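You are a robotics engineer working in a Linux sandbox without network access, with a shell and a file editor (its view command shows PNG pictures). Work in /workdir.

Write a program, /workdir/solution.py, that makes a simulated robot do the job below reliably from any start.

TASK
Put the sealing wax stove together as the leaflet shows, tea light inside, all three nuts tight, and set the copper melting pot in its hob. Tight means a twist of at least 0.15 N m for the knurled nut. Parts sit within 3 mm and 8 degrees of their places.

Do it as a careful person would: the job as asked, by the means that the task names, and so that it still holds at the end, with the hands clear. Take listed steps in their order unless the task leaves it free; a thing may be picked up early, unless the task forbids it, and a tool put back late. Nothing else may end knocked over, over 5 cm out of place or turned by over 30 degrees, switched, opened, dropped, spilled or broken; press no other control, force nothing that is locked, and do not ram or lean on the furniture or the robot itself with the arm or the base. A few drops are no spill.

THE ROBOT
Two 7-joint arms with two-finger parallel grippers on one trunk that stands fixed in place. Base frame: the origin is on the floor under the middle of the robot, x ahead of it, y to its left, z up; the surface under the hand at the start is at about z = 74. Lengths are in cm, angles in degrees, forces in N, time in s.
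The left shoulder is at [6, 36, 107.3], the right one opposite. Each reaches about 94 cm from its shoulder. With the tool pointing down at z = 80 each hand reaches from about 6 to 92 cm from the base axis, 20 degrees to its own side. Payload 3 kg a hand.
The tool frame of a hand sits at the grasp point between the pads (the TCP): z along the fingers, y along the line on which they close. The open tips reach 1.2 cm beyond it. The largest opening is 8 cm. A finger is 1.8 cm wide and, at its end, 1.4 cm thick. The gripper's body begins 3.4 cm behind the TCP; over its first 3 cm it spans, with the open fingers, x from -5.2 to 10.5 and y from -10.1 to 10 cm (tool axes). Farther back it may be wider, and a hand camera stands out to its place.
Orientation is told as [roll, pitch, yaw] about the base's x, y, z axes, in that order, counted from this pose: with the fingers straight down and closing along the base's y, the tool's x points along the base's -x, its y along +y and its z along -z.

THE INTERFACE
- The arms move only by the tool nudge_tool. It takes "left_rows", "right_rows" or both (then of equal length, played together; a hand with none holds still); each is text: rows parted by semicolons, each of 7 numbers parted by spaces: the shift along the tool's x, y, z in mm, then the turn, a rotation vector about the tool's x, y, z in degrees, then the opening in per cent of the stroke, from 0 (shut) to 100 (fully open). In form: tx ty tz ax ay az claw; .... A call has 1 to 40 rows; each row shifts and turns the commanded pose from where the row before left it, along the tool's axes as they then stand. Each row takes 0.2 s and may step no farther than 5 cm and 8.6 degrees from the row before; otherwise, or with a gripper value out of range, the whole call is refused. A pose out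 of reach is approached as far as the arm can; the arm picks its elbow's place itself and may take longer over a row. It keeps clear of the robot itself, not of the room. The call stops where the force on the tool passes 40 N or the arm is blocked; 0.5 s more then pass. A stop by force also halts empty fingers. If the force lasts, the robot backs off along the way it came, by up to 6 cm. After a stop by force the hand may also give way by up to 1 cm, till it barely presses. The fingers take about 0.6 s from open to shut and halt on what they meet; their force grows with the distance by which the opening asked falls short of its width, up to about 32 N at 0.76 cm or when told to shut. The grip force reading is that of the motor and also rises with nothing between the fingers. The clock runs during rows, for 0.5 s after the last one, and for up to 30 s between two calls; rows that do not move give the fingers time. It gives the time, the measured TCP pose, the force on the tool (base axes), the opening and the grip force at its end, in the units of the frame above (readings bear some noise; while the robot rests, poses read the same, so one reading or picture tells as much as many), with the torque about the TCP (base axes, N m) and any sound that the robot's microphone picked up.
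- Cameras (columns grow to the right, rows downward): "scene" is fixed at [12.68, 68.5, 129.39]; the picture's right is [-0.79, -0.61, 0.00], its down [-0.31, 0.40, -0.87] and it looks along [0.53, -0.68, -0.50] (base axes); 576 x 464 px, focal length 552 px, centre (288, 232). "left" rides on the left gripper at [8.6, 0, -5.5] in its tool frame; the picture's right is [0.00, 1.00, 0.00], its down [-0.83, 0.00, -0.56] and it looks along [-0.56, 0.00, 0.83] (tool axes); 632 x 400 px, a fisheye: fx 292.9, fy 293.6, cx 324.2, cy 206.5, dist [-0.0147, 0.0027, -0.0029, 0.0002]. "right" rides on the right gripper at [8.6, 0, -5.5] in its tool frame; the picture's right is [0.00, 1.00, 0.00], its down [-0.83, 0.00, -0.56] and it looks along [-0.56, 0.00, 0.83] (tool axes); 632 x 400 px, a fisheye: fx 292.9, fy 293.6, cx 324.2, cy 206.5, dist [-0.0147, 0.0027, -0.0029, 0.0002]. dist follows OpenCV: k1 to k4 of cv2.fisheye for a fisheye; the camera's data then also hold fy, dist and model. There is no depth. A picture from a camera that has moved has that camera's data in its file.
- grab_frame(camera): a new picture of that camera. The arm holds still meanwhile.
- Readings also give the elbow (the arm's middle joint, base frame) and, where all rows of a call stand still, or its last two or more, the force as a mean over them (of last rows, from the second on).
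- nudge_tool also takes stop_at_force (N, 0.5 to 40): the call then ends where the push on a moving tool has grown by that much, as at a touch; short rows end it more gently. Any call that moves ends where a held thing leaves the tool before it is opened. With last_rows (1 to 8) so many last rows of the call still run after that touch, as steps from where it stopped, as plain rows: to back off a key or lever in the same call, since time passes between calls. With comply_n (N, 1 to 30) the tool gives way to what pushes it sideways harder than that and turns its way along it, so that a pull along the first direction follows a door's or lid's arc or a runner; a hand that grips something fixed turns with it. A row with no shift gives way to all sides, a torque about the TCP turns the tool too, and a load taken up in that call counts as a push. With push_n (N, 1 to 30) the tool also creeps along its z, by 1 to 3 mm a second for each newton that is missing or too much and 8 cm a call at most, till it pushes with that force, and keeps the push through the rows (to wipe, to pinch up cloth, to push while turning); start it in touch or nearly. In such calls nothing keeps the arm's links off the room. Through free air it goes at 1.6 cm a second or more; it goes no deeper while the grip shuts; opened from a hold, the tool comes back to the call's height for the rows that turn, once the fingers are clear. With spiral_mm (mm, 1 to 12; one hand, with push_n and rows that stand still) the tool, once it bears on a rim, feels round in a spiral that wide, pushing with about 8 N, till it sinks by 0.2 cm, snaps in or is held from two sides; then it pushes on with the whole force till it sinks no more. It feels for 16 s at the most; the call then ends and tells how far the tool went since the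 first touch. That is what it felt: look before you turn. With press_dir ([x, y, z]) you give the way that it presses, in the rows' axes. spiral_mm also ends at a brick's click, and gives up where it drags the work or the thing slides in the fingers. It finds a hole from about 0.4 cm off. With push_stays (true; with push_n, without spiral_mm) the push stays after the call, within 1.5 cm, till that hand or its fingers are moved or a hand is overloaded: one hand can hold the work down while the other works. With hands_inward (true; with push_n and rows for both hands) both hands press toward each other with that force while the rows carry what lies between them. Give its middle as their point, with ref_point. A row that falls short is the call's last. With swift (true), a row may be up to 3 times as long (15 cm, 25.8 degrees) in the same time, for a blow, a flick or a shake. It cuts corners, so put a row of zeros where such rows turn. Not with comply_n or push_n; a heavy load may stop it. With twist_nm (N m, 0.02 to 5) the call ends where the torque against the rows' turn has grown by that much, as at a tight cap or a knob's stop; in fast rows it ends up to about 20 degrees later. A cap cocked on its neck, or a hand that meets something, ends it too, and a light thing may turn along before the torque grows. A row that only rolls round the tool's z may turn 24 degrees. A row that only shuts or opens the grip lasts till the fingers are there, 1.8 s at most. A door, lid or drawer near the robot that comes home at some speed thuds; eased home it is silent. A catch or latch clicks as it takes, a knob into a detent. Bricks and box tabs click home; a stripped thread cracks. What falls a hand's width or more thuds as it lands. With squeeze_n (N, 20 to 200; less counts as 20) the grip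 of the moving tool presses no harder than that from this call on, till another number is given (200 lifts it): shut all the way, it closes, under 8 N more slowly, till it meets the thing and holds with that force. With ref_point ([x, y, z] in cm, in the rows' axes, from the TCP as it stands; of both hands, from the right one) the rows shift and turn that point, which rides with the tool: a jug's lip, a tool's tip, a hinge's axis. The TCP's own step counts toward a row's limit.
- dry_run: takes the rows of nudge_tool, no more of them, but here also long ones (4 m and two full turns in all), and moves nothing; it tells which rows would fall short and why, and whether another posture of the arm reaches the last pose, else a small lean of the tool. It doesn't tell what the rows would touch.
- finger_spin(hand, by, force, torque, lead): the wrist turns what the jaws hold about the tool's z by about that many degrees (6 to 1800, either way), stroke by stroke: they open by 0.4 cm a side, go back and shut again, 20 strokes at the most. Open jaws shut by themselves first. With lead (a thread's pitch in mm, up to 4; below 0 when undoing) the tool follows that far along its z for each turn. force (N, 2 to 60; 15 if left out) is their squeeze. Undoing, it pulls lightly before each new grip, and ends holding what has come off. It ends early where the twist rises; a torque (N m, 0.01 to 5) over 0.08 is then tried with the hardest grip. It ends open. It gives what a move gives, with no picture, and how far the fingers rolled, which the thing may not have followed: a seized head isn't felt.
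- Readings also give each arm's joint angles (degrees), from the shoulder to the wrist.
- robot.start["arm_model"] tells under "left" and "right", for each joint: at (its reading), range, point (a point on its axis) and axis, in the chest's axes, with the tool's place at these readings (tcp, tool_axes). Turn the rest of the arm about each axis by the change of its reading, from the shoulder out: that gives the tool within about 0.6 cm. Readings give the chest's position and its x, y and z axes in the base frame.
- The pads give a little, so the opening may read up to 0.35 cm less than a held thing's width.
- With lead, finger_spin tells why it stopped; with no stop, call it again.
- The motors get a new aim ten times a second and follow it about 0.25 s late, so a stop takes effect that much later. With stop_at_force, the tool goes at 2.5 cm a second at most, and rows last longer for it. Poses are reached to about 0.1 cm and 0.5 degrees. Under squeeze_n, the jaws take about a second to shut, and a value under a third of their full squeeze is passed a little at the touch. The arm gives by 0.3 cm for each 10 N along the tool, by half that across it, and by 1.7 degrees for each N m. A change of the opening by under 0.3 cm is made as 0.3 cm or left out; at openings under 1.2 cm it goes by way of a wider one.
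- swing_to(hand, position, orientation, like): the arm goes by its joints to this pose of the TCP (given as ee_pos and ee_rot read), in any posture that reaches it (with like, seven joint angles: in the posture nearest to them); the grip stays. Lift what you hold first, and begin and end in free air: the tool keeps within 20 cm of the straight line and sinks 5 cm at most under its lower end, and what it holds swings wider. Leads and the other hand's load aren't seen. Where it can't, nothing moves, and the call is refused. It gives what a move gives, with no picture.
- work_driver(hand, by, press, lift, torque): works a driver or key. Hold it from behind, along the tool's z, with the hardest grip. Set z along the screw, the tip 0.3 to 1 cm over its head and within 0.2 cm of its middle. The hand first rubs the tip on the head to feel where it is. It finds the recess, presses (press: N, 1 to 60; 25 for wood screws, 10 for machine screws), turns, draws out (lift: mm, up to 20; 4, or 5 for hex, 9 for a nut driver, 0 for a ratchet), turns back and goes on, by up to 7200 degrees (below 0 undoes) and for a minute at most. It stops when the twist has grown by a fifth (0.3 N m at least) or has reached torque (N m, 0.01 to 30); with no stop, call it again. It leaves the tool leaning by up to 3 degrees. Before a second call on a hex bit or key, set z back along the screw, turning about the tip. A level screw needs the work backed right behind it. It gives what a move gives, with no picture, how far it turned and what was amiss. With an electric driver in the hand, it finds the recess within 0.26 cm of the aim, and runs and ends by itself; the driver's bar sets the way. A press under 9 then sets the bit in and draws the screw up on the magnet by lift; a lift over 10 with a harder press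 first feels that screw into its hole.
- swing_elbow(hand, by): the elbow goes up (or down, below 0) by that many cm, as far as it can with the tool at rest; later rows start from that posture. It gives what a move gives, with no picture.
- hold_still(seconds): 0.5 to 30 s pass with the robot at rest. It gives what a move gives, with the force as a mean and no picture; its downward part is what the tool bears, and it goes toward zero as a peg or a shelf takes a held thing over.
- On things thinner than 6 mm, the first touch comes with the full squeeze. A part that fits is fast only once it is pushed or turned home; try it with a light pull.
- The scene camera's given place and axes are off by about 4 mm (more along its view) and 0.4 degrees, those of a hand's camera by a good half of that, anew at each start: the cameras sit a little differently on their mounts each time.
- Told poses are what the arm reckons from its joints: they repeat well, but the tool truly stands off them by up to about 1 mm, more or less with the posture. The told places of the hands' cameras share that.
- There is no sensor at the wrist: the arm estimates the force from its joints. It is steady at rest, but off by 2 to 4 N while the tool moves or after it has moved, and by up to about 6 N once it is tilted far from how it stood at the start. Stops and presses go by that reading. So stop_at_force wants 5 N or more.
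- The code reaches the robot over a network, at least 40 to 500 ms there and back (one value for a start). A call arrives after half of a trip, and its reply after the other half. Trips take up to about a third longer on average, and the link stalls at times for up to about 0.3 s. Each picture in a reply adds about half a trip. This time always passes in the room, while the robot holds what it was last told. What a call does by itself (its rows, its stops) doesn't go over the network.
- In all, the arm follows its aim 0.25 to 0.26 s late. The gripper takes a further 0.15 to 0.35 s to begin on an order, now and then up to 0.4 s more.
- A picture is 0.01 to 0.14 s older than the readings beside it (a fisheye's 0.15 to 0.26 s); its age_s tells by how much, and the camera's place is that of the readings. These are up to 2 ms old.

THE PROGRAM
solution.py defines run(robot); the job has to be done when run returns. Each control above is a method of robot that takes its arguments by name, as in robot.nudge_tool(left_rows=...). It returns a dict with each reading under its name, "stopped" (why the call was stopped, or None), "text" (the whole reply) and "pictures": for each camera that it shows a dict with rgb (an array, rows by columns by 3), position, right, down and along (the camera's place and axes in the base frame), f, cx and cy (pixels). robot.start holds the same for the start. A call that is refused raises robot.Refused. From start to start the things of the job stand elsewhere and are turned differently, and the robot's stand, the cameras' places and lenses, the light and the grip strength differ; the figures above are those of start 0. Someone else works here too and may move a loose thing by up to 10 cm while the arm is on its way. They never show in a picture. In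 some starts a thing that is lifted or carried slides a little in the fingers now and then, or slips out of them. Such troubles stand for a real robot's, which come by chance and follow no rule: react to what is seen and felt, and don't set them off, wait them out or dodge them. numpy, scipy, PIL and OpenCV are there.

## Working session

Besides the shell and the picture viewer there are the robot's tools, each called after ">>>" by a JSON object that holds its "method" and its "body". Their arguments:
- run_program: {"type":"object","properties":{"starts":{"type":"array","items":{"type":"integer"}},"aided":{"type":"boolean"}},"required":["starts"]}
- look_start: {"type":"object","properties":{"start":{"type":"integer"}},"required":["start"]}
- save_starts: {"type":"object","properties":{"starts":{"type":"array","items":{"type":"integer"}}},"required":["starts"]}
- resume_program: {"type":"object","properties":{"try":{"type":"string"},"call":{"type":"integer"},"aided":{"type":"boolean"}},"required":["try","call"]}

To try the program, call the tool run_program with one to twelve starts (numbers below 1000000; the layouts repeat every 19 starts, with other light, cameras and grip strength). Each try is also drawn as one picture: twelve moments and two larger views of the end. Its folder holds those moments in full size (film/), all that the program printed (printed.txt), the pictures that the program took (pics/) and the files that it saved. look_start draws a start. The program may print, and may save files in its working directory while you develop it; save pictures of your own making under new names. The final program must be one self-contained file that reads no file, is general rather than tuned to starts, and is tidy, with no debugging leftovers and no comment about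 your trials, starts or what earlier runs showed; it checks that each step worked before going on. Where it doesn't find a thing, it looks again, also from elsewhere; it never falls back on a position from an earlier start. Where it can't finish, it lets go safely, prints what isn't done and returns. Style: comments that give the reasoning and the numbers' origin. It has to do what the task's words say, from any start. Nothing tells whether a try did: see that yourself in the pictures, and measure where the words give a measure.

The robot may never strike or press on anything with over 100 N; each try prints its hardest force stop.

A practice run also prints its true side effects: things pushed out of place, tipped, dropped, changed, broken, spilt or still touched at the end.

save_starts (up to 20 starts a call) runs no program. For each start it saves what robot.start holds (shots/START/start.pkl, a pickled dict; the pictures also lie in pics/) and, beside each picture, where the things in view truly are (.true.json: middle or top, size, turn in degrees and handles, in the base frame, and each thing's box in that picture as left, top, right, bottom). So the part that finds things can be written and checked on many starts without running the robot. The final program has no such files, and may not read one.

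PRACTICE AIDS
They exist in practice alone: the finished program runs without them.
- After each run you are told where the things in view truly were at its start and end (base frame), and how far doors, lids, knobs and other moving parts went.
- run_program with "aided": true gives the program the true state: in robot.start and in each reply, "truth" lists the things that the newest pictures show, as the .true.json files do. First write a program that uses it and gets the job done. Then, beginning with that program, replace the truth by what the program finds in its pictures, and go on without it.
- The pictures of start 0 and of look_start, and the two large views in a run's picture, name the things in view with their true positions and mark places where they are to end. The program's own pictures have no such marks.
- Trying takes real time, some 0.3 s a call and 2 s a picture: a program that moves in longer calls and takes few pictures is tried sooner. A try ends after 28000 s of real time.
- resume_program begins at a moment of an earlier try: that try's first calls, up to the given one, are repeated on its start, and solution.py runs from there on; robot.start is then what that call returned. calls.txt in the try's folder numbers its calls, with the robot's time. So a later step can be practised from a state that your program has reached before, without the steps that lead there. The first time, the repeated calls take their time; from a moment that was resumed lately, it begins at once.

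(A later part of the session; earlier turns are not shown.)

>>> {"method": "run_program", "body": {"starts": [19,23,29,31,34,37,20,25], "aided": true}}

```text
start 19: the program ran to its end; ended at 1575 s after 1001 calls; force stops 0; side effects: stove nut is still touched; picture: runs/017_start19/film.png
truly, at the start (base frame, cm): stove base middle [72.6, 2.4, 79.0], turned 97.0 degrees; tea light middle [55.0, -32.3, 75.5], turned -132.0 degrees; brass pillar middle [76.3, 22.8, 77.2], turned -6.0 degrees; brass pillar middle [61.6, 5.4, 77.2], turned 179.0 degrees; brass pillar middle [57.6, 37.5, 77.2], turned -109.0 degrees; hob plate middle [63.1, 19.1, 76.5], turned -89.0 degrees; copper melting pot middle [59.7, -17.8, 76.2], turned -150.0 degrees; knurled nut middle [67.6, -10.2, 75.6], turned -79.0 degrees; knurled nut middle [61.0, -30.1, 75.6], turned -116.0 degrees; knurled nut middle [75.3, -28.0, 75.6], turned -55.0 degrees; stove work board middle [69.5, 1.2, 75.1], turned -89.0 degrees
truly, at the end (base frame, cm): stove base middle [70.8, 0.7, 79.0], turned 90.0 degrees; tea light middle [70.9, 0.7, 77.4], turned 68.0 degrees; brass pillar middle [66.2, 0.7, 79.4], turned -26.0 degrees; brass pillar middle [73.1, 4.6, 79.4], turned 165.0 degrees; brass pillar middle [73.1, -3.2, 79.4], turned -148.0 degrees; hob plate middle [70.8, 0.7, 81.9], turned -150.0 degrees; copper melting pot middle [59.8, -17.8, 76.2], turned -150.0 degrees; knurled nut middle [73.1, 4.7, 82.8], turned -153.0 degrees; knurled nut middle [73.1, -3.3, 82.8], turned -118.0 degrees; knurled nut middle [66.2, 0.7, 82.8], turned -54.0 degrees; stove work board middle [69.5, 1.3, 75.1], turned -89.0 degrees; stove leaflet middle [101.7, 12.7, 87.3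], turned -86.0 degrees
tea light: the tea light is not in the fingers as it should be
tightening nut 2: the nut does not come tight
tightening nut 3: the nut does not come tight
tightening nut 3: the nut does not come tight
tightening nut 3: the nut does not come tight
pen(AROUND_NUT)
    ~~~~~~~~~~~^^^^^^^^^^^^
  File "solution.py", line 635, in open
    self.send(self.rest())
    ~~~~~~~~~^^^^^^^^^^^^^
  File "solution.py", line 1410, in g
    try: r=f(s,*a,**k)
           ~^^^^^^^^^^
  File "solution.py", line 570, in send
    if self.call(self.robot.nudge_tool, **{f"{self.side}_rows": text}, **options):
       ~~~~~~~~~^^^^^^^^^^^^^^^^^^^^^^^^^^^^^^^^^^^^^^^^^^^^^^^^^^^^^^^^^^^^^^^^^
  File "solution.py", line 556, in call
    reply = control(**arguments)
  File "solution.py", line 1383, in g
    if s.n>_MAXCALLS: raise KeyboardInterrupt('too many calls')
                      ^^^^^^^^^^^^^^^^^^^^^^^^^^^^^^^^^^^^^^^^^
KeyboardInterrupt: too many calls

start 23: the program ran to its end; ended at 981 s after 639 calls; force stops 0; side effects: none; picture: runs/017_start23/film.png
truly, at the start (base frame, cm): stove base middle [67.8, -5.6, 79.0], turned 38.0 degrees; tea light middle [75.2, -37.5, 75.7], turned -121.0 degrees; brass pillar middle [66.4, 28.7, 77.2], turned -155.0 degrees; brass pillar middle [78.8, 11.0, 77.2], turned -93.0 degrees; brass pillar middle [60.4, 26.5, 77.2], turned 101.0 degrees; hob plate middle [63.0, 12.0, 76.5], turned -90.0 degrees; copper melting pot middle [62.6, -41.0, 76.2], turned -63.0 degrees; knurled nut middle [79.5, -19.4, 75.6], turned -92.0 degrees; knurled nut middle [53.8, -36.3, 75.1], turned 14.0 degrees; knurled nut middle [62.1, -26.7, 75.6], turned -3.0 degrees; stove work board middle [69.0, -6.0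, 75.1], turned -90.0 degrees; stove leaflet middle [100.9, -0.4, 87.3], turned -104.0 degrees
truly, at the end (base frame, cm): stove base middle [61.3, -5.8, 79.0], turned 33.0 degrees; tea light middle [61.3, -5.8, 77.4], turned -57.0 degrees; brass pillar middle [59.2, -9.9, 79.4], turned 154.0 degrees; brass pillar middle [65.8, -5.5, 79.4], turned -112.0 degrees; brass pillar middle [58.8, -2.0, 79.4], turned 66.0 degrees; hob plate middle [61.2, -5.8, 81.9], turned -87.0 degrees; copper melting pot middle [61.2, -5.8, 82.5], turned -59.0 degrees; knurled nut middle [58.7, -2.0, 82.8], turned -111.0 degrees; knurled nut middle [59.2, -9.9, 82.8], turned 14.0 degrees; knurled nut middle [65.9, -5.5, 82.8], turned -24.0 degrees; stove work board middle [69.0, -5.9, 75.1], turned -90.0 degrees
The stove is built.

start 29: the program ran to its end; ended at 489 s after 275 calls; force stops 0; side effects: none; picture: runs/017_start29/film.png
truly, at the start (base frame, cm): stove base middle [56.4, -13.2, 79.0], turned -120.0 degrees; tea light middle [65.4, -42.0, 75.7], turned 45.0 degrees; brass pillar middle [71.2, 17.0, 77.2], turned -76.0 degrees; brass pillar middle [56.5, 20.8, 77.2], turned 70.0 degrees; brass pillar middle [62.9, 20.1, 77.2], turned 63.0 degrees; hob plate middle [61.6, 3.7, 76.5], turned -88.0 degrees; copper melting pot middle [59.1, -47.9, 76.2], turned 169.0 degrees; knurled nut middle [72.2, -5.4, 75.6], turned -138.0 degrees; knurled nut middle [56.8, -39.0, 75.6], turned -49.0 degrees; knurled nut middle [68.7, -49.4, 75.6], turned 25.0 degrees; stove work board middle [68.3, -14.0, 75.1], turned -88.0 degrees
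truly, at the end (base frame, cm): stove base middle [60.7, -14.4, 79.0], turned -120.0 degrees; tea light middle [75.2, -13.7, 75.7], turned 126.0 degrees; brass pillar middle [71.2, 17.0, 77.2], turned -76.0 degrees; brass pillar middle [56.5, 20.7, 77.2], turned 70.0 degrees; brass pillar middle [62.9, 20.1, 77.2], turned 63.0 degrees; hob plate middle [61.6, 3.7, 76.5], turned -88.0 degrees; copper melting pot middle [59.1, -47.9, 76.2], turned 169.0 degrees; knurled nut middle [72.2, -5.4, 75.6], turned -138.0 degrees; knurled nut middle [56.8, -39.0, 75.6], turned -49.0 degrees; knurled nut middle [68.7, -49.4, 75.6], turned 25.0 degrees; stove work board middle [68.3, -14.0, 75.1], turned -88.0 degrees; blue tape gun middle [71.3, 60.7, 76.9], turned 5.0 degrees
tea light: the tea light is not in the fingers as it should be
tea light: the tea light is not in the fingers as it should be
tea light: the tea light is not in the fingers as it should be
tea light: the tea light is not in the fingers as it should be
tea light: the tea light is not in the fingers as it should be
Not done: tea light, pillar 1, pillar 2, pillar 3, hob plate, nut 1, running down nut 1, nut 2, running down nut 2, nut 3, running down nut 3, tightening nut 1, tightening nut 2, tightening nut 3, melting pot

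start 31: the program ran to its end; ended at 1746 s after 1001 calls; force stops 0; side effects: stove nut is still touched; picture: runs/017_start31/film.png
truly, at the start (base frame, cm): stove base middle [78.4, -0.4, 79.0], turned 5.0 degrees; tea light middle [67.5, -30.0, 75.7], turned 149.0 degrees; brass pillar middle [73.0, 33.4, 77.2], turned -171.0 degrees; brass pillar middle [69.1, -1.6, 77.2], turned -94.0 degrees; brass pillar middle [78.0, 20.0, 77.2], turned 119.0 degrees; hob plate middle [68.8, 20.5, 76.5], turned -90.0 degrees; copper melting pot middle [77.9, -32.3, 76.2], turned -2.0 degrees; knurled nut middle [81.3, 12.2, 75.6], turned -90.0 degrees; knurled nut middle [59.5, -24.3, 75.1], turned -106.0 degrees; knurled nut middle [59.5, -16.1, 75.1], turned 52.0 degrees; stove work board middle [74.8, 2.5, 75.1], turned -90.0 degrees
truly, at the end (base frame, cm): stove base middle [67.4, 0.0, 79.0], turned 1.0 degrees; tea light middle [67.3, 0.0, 77.4], turned -118.0 degrees; brass pillar middle [71.4, -2.2, 79.4], turned 168.0 degrees; brass pillar middle [67.3, 4.6, 79.4], turned -124.0 degrees; brass pillar middle [63.5, -2.3, 79.4], turned 100.0 degrees; hob plate middle [67.4, 0.0, 81.9], turned -120.0 degrees; copper melting pot middle [78.1, -32.3, 76.2], turned -2.0 degrees; knurled nut middle [63.4, -2.4, 82.8], turned -132.0 degrees; knurled nut middle [71.4, -2.3, 82.9], turned -9.0 degrees; knurled nut middle [67.3, 4.6, 82.8], turned -34.0 degrees; stove work board middle [74.9, 2.5, 75.1], turned -90.0 degrees; stove leaflet middle [106.8, -5.1, 87.3], turned -73.0 degrees
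tea light: the tea light is not in the fingers as it should be
tea light: the tea light is not in the fingers as it should be
tea light: the tea light is not in the fingers as it should be
pillar 1: the part slipped out of the fingers
tightening nut 1: the nut does not come tight
tightening nut 1: the nut does not come tight
tightening nut 2: the nut does not come tight
pen(AROUND_NUT)
    ~~~~~~~~~~~^^^^^^^^^^^^
  File "solution.py", line 635, in open
    self.send(self.rest())
    ~~~~~~~~~^^^^^^^^^^^^^
  File "solution.py", line 1410, in g
    try: r=f(s,*a,**k)
           ~^^^^^^^^^^
  File "solution.py", line 570, in send
    if self.call(self.robot.nudge_tool, **{f"{self.side}_rows": text}, **options):
       ~~~~~~~~~^^^^^^^^^^^^^^^^^^^^^^^^^^^^^^^^^^^^^^^^^^^^^^^^^^^^^^^^^^^^^^^^^
  File "solution.py", line 556, in call
    reply = control(**arguments)
  File "solution.py", line 1383, in g
    if s.n>_MAXCALLS: raise KeyboardInterrupt('too many calls')
                      ^^^^^^^^^^^^^^^^^^^^^^^^^^^^^^^^^^^^^^^^^
KeyboardInterrupt: too many calls

start 34: the program ran to its end; ended at 982 s after 557 calls; force stops 0; side effects: none; picture: runs/017_start34/film.png
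truly, at the start (base frame, cm): stove base middle [72.8, 3.9, 79.0], turned 13.0 degrees; tea light middle [54.4, -20.1, 75.5], turned -90.0 degrees; brass pillar middle [54.2, 32.0, 77.2], turned 90.0 degrees; brass pillar middle [57.7, 2.8, 77.2], turned 126.0 degrees; brass pillar middle [71.9, 14.4, 77.2], turned -143.0 degrees; hob plate middle [62.5, 18.6, 76.5], turned -89.0 degrees; copper melting pot middle [61.4, -25.6, 76.2], turned -162.0 degrees; knurled nut middle [71.7, -9.2, 75.6], turned 164.0 degrees; knurled nut middle [78.5, -16.2, 75.6], turned -41.0 degrees; knurled nut middle [77.5, -26.0, 75.6], turned -28.0 degrees; stove work board middle [68.9, 0.8, 75.1], turned -89.0 degrees
truly, at the end (base frame, cm): stove base middle [61.6, -8.6, 79.0], turned 10.0 degrees; tea light middle [61.6, -8.7, 77.4], turned -50.0 degrees; brass pillar middle [65.8, -10.2, 79.4], turned 56.0 degrees; brass pillar middle [60.7, -4.1, 79.4], turned 124.0 degrees; brass pillar middle [58.1, -11.5, 79.4], turned -174.0 degrees; hob plate middle [61.6, -8.7, 81.9], turned 10.0 degrees; copper melting pot middle [61.4, -25.6, 76.2], turned -162.0 degrees; knurled nut middle [60.8, -4.1, 82.9], turned 115.0 degrees; knurled nut middle [58.1, -11.6, 82.9], turned 79.0 degrees; knurled nut middle [65.9, -10.2, 82.9], turned 79.0 degrees
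tightening nut 1: the hand met something on its way
tightening nut 1: the hand met something on its way
tightening nut 1: the hand met something on its way
tightening nut 1: the hand met something on its way
tightening nut 1: the hand met something on its way
Not done: tightening nut 1, tightening nut 2, tightening nut 3, melting pot

start 37: the program ran to its end; ended at 635 s after 353 calls; force stops 0; side effects: none; picture: runs/017_start37/film.png
truly, at the start (base frame, cm): stove base middle [76.0, -9.7, 79.0], turned -164.0 degrees; tea light middle [75.3, -36.1, 75.7], turned 102.0 degrees; brass pillar middle [51.3, 17.9, 76.3], turned -53.0 degrees; brass pillar middle [80.1, 6.9, 77.2], turned 95.0 degrees; brass pillar middle [67.3, 26.3, 77.2], turned 110.0 degrees; hob plate middle [63.1, 10.0, 76.5], turned -90.0 degrees; copper melting pot middle [62.2, -24.4, 76.2], turned 58.0 degrees; knurled nut middle [53.5, 3.1, 74.9], turned 14.0 degrees; knurled nut middle [73.7, -28.7, 75.6], turned -36.0 degrees; knurled nut middle [56.1, -34.4, 75.6], turned -172.0 degrees; stove work board middle [69.2, -8.0, 75.1], turned -90.0 degrees
truly, at the end (base frame, cm): stove base middle [61.4, -8.2, 79.0], turned -164.0 degrees; tea light middle [61.5, -8.2, 77.4], turned 54.0 degrees; brass pillar middle [57.0, -7.0, 79.4], turned -82.0 degrees; brass pillar middle [64.6, -5.0, 79.4], turned 82.0 degrees; brass pillar middle [62.7, -12.6, 79.4], turned 79.0 degrees; hob plate middle [61.5, -8.2, 81.9], turned -45.0 degrees; copper melting pot middle [62.2, -24.4, 76.2], turned 58.0 degrees; knurled nut middle [53.5, 3.1, 74.9], turned 14.0 degrees; knurled nut middle [73.7, -28.7, 75.6], turned -36.0 degrees; knurled nut middle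 [56.1, -34.4, 75.6], turned -172.0 degrees; stove work board middle [69.2, -8.0, 75.1], turned -90.0 degrees
tea light: the fingers did not close on the tea light
tea light: the tea light is not in the fingers as it should be
tea light: the tea light is not in the fingers as it should be
nut 1: the nut cannot be gripped where it lies
nut 1: the nut cannot be gripped where it lies
nut 1: the nut cannot be gripped where it lies
nut 1: the nut cannot be gripped where it lies
nut 1: the nut cannot be gripped where it lies
Not done: nut 1, running down nut 1, nut 2, running down nut 2, nut 3, running down nut 3, tightening nut 1, tightening nut 2, tightening nut 3, melting pot

start 20: the program ran to its end; ended at 632 s after 382 calls; force stops 0; side effects: none; picture: runs/017_start20/film.png
truly, at the start (base frame, cm): stove base middle [82.7, 0.0, 79.0], turned 61.0 degrees; tea light middle [66.5, -19.4, 75.7], turned -94.0 degrees; brass pillar middle [79.8, 28.4, 77.2], turned 77.0 degrees; brass pillar middle [84.0, 25.5, 77.2], turned -50.0 degrees; brass pillar middle [79.8, 13.7, 77.2], turned -103.0 degrees; hob plate middle [69.5, 22.8, 76.5], turned -94.0 degrees; copper melting pot middle [78.9, -19.0, 76.2], turned -101.0 degrees; knurled nut middle [67.0, -2.6, 75.6], turned 128.0 degrees; knurled nut middle [59.8, -28.0, 75.6], turned 150.0 degrees; knurled nut middle [67.4, -11.9, 75.6], turned -154.0 degrees; stove work board middle [74.3, 4.5, 75.1], turned -94.0 degrees
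truly, at the end (base frame, cm): stove base middle [57.8, 3.0, 78.6], turned -126.0 degrees; tea light middle [58.1, 3.0, 76.9], turned 20.0 degrees; brass pillar middle [58.3, 7.7, 79.0], turned -141.0 degrees; brass pillar middle [61.4, 0.3, 79.6], turned 108.0 degrees; brass pillar middle [53.5, 1.2, 78.2], turned 55.0 degrees; hob plate middle [57.3, 3.1, 81.4], turned 113.0 degrees; copper melting pot middle [78.9, -19.0, 76.2], turned -101.0 degrees; knurled nut middle [53.0, 1.2, 81.7], turned 84.0 degrees; knurled nut middle [59.8, -28.0, 75.6], turned 150.0 degrees; knurled nut middle [60.8, 0.3, 82.9], turned -27.0 degrees
base: the nut has been moved
running down nut 2: the nut has not run down its thread
running down nut 2: the stove is no longer where it was seen
running down nut 2: the stove's base is not to be seen
running down nut 2: the stove's base is not to be seen
running down nut 2: the stove's base is not to be seen
Not done: running down nut 2, nut 3, running down nut 3, tightening nut 1, tightening nut 2, tightening nut 3, melting pot

start 25: the program ran to its end; ended at 1112 s after 681 calls; force stops 0; side effects: none; picture: runs/017_start25/film.png
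truly, at the start (base frame, cm): stove base middle [63.5, 8.4, 79.0], turned -92.0 degrees; tea light middle [68.0, -23.9, 75.7], turned -24.0 degrees; brass pillar middle [79.8, 24.1, 77.2], turned -164.0 degrees; brass pillar middle [75.2, 5.0, 77.2], turned -119.0 degrees; brass pillar middle [51.6, 5.4, 76.3], turned -150.0 degrees; hob plate middle [65.0, 26.3, 76.5], turned -92.0 degrees; copper melting pot middle [75.2, -16.5, 76.2], turned -13.0 degrees; knurled nut middle [67.2, -6.5, 75.6], turned 39.0 degrees; knurled nut middle [55.3, -17.5, 75.6], turned 52.0 degrees; knurled nut middle [58.2, -27.3, 75.6], turned 62.0 degrees; stove work board middle [70.3, 8.1, 75.1], turned -92.0 degrees
truly, at the end (base frame, cm): stove base middle [63.5, 8.1, 79.0], turned -97.0 degrees; tea light middle [63.4, 8.1, 77.4], turned 43.0 degrees; brass pillar middle [68.1, 7.5, 79.4], turned 176.0 degrees; brass pillar middle [61.6, 12.2, 79.4], turned -95.0 degrees; brass pillar middle [60.8, 4.4, 79.4], turned -170.0 degrees; hob plate middle [63.5, 8.0, 81.9], turned 24.0 degrees; copper melting pot middle [63.6, 8.1, 82.5], turned 26.0 degrees; knurled nut middle [61.7, 12.3, 82.8], turned -9.0 degrees; knurled nut middle [60.7, 4.4, 82.8], turned 38.0 degrees; knurled nut middle [68.1, 7.5, 82.8], turned 46.0 degrees; stove work board middle [70.4, 8.1, 75.1], turned -92.0 degrees
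tea light: the tea light is not in the fingers as it should be
tightening nut 1: the nut does not come tight
The stove is built.
```

```bash
cd /workdir; ls; ls runs | tail -30; wc -l src/*.py dev/*.py; cat build.sh; cat dev/hook.py
```

```text
__pycache__
build.sh
core.py
dev
layouts.txt
pics
runs
shots
solution.py
src
src_v1
start0
tab.py
010_start3
011_start3
012_start0
012_start1
012_start10
012_start12
012_start15
012_start18
012_start4
012_start7
013_start1
013_start2
013_start3
013_start5
013_start7
013_start9
014_start13
014_start2
014_start3
014_start7
015_start2
016_start2
017_start19
017_start20
017_start23
017_start25
017_start29
017_start31
017_start34
017_start37
    77 src/a_head.py
   419 src/b_vision.py
   162 src/c_arm.py
    94 src/d_plan.py
   612 src/e_job.py
     6 dev/c2.py
    36 dev/col.py
    47 dev/collect.py
    21 dev/e1.py
    42 dev/e2.py
    31 dev/e3.py
    28 dev/e4.py
    41 dev/e5.py
    28 dev/e6.py
     8 dev/ed.py
    88 dev/hook.py
    51 dev/lib0.py
    33 dev/load.py
    49 dev/m1.py
    59 dev/m2.py
    16 dev/mont.py
    13 dev/t1.py
    21 dev/t10.py
    16 dev/t2.py
    17 dev/t3.py
    33 dev/t4.py
    25 dev/t5.py
    31 dev/t6.py
     9 dev/t7.py
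    10 dev/t8.py
    21 dev/t9.py
    38 dev/vis0.py
    17 dev/x1.py
    20 dev/x2.py
    20 dev/xbase.py
  2239 total
#!/bin/sh
cd /workdir; cat src/a_head.py src/b_vision.py src/c_arm.py src/d_plan.py src/e_job.py > core.py
if [ "$1" = final ]; then cp core.py solution.py; else cat core.py dev/hook.py > solution.py; fi
python -m py_compile solution.py; wc -l core.py

# ======== development hooks
import pickle,traceback
_MAXCALLS=1000;_E=[];_LOG=[];_T=[None];_TAG=[''];_J=[None];_F=open('trace.txt','w')
_K={'base':'stove base','tea light':'tea light','pillar':'brass pillar','plate':'hob plate','nut':'knurled nut','pot':'copper melting pot'}
np.set_printoptions(precision=2,suppress=True,linewidth=200)
def _p(*a): print('%6.1f'%_J[0].readings['time'],*a,file=_F,flush=True)
def _tr(part):
    T=[t for t in _T[0] or [] if t['name']==_K[part.kind]]
    if not T: return 'no truth'
    m=part.point(UP*{'base':4.15,'tea light':.8}.get(part.kind,part.height/2)); t=min(T,key=lambda t:np.linalg.norm(t['centre']-m))
    return 'err %s tilt %.0f/%d'%(m-t['centre'],part.tilt,t['tilt'])+(' dyaw %.1f'%((part.yaw-t['yaw']-90+60)%120-60) if part.kind in('base','plate') else '')
class _Spy:
    def __init__(s,r): s.r=r; s.start=r.start; s.n=0
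    def __getattr__(s,n):
        f=getattr(s.r,n)
        if n=='Refused': return f
        def g(**k):
            if s.n>_MAXCALLS: raise KeyboardInterrupt('too many calls')
            r=f(**k); s.n+=1
            if n!='grab_frame': _E.append((s.n,n,r['time'],{q:r[q] for q in r if q.endswith(('elbow','angles','ee_pos','ee_rot'))}))
            if n=='swing_elbow': _p('  elbow',k['hand'],r[k['hand']+'_elbow'])
            if n=='grab_frame': _T[0]=r.get('truth')
            else:
                x=[l for l in r['text'].split('\n') if not l.startswith(('time','left_','right_','chest')) and 'joints allow' not in l and l.strip()]
                if r['stopped'] or r.get('sound'): _p('  #%d'%s.n,'STOP' if r['stopped'] else '',(r['stopped'] or '').replace('stopped in ','').replace('the force on the tool changed by as much','force')[:22 if 'force on' in (r['stopped'] or '') else 200],r.get('sound',''))
                elif x and any('short' in l or 'sound' in l or 'hear' in l for l in x): _p('  #%d'%s.n,str(x)[:200])
            return r
        return g
_SUP=[0];_fit=fit
def fit(*a,**k):
    r=_fit(*a,**k); _SUP[0]=r.support; return r
_vi=View.__init__
def _vinit(s,pic,cam,tcp,axes,op):
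    _vi(s,pic,cam,tcp,axes,op); J=_J[0]
    p=dict(pic); p['rgb']=cv2.imencode('.png',pic['rgb'])[1].tobytes()
    _LOG.append(dict(tag=_TAG[0],pic=p,side='left' if cam is J.arms[0].camera else 'right',pos=tcp,axes=axes,op=op,truth=_T[0],err=cam.error.copy(),pine=cam.pine,t=J.readings['time'],call=J.robot.n,
      held=J.held and (J.held.kind,J.held.pos.copy(),J.held.axes.copy()),base=J.base and (J.base.pos,J.base.axes),mounted=dict(J.mounted)))
View.__init__=_vinit
def _wrap(name,after=None,before=None,cls=None):
    cls=cls or Job; f=getattr(cls,name)
    def g(s,*a,**k):
        old=_TAG[0]
        if name in('overview','calibrate','examine','inspect','watch','pick'): _TAG[0]=name
        if before: before(s,*a,**k)
        try: r=f(s,*a,**k)
        except Mishap as e:
            if not getattr(e,'seen',0): e.seen=1; _p('!! MISHAP in',name,e,'pic',len(_LOG)-1,'call',_J[0].robot.n,[(x.pos,x.rpy,x.opening) for x in _J[0].arms])
            raise
        finally: _TAG[0]=old
        if after: after(s,r,*a,**k)
        return r
    setattr(cls,name,g)
_wrap('overview')
_wrap('attempt',before=lambda s,n,*a,**k:_p('==',n,'call',s.robot.n))
_wrap('survey',lambda s,r:_p('survey',' '.join('%s(%.0f,%.0f|%.2f%s)'%(p.kind[:3],*p.pos[:2],p.support,' t%d'%p.tilt if p.tilt>5 else '') for p in s.loose)))
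_wrap('calibrate',lambda s,r:_p('calib',[np.r_[a.camera.error[:3],np.degrees(a.camera.error[3:])] for a in s.arms],_tr(s.base)))
_wrap('examine',lambda s,r,a,p:_p(' examine',a.side,p.kind,p.pos,_tr(p)))
_wrap('inspect',lambda s,r,a:_p(' inspect',a.side,'%.2f'%_SUP[0],s.base.pos[:2],'%.0f'%s.base.yaw,_tr(s.base)))
_wrap('measure',lambda s,r,a,k,st:_p(' measure',k,'%.2f'%_SUP[0],r if r is None else r-s.base.local(st.pos)))
_H=[None]
_wrap('watch',lambda s,r,a:_p(' watch pic',len(_LOG)-1,'op %.2f'%a.opening,'' if s.held is _H[0] else 'SLIDE %s'%(s.held.pos-_H[0].pos),_tr(s.held.carried(a.pos,a.axes))),before=lambda s,a:_H.__setitem__(0,s.held))
_wrap('locate',lambda s,r,v,re:len(v)==1 and _p(' locate %.2f'%_SUP[0],_tr(s.base)))
_wrap('pick',lambda s,r,a,p,g:_p(' picked, hover support %.2f'%_SUP[0]),before=lambda s,a,p,g:_p(' pick',p.kind,g.tcp,g.rpy))
_wrap('choose_site',lambda s,r:_p(' site',r,'base',s.base.pos))
_wrap('stand',lambda s,r,a,sp:_p(' stood at',a.pos))
_wrap('lower_onto',lambda s,r,a,k,st:_p(' lowered',r,a.pos,a.rpy,'high %.2f'%(s.held.carried(a.pos,a.axes).pos[2]-s.seat(k,st).pos[2])))
_wrap('plan_hold',lambda s,r,st:_p(' hold',r.worker.side,r.press,r.rpy,r.low.round(),r.high.round()))
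def _nut(s):
    if not _T[0]: return ''
    J=_J[0]; J.robot.grab_frame(camera=s.side); b=[t for t in _T[0] if t['name']=='stove base']; n=[t for t in _T[0] if t['name']=='knurled nut']
    if not b or not n: return ''
    n=min(n,key=lambda t:np.linalg.norm(t['centre']-s.pos)); return 'nut %s rel %d base %d'%(n['centre']-s.pos,(n['yaw']-b[0]['yaw'])%360,b[0]['yaw'])
_N=[0]
def _stroke(s,r,a,st,start,sw,sq):
    _N[0]+=1; _p('  stroke %.0f twist %.2f'%(sw,r),a.reading('force'),_nut(a) if sq>100 or _N[0]%7==0 else '')
_wrap('stroke',_stroke)
_wrap('feel',lambda s,r,p,*a,**k:_J[0].held and _p('  feel',r,'left %.2f'%(s.pos[2]-p[2]),s.reading('force'),s.reading('torque')),cls=Arm)
for _n in('move','feel','send'): _wrap(_n,cls=Arm)
for _n in('run_down','tighten','mount','set_base','take','shift','free_hands'): _wrap(_n)
_ji=Job.__init__
def _jinit(s,r): _ji(s,r); _J[0]=s
Job.__init__=_jinit
_run=run
def run(robot):
    try: _run(_Spy(robot))
    except BaseException: print(traceback.format_exc()[-700:])
    finally: pickle.dump(_LOG,open('log.pkl','wb')); pickle.dump(_E,open('arms.pkl','wb'))
```

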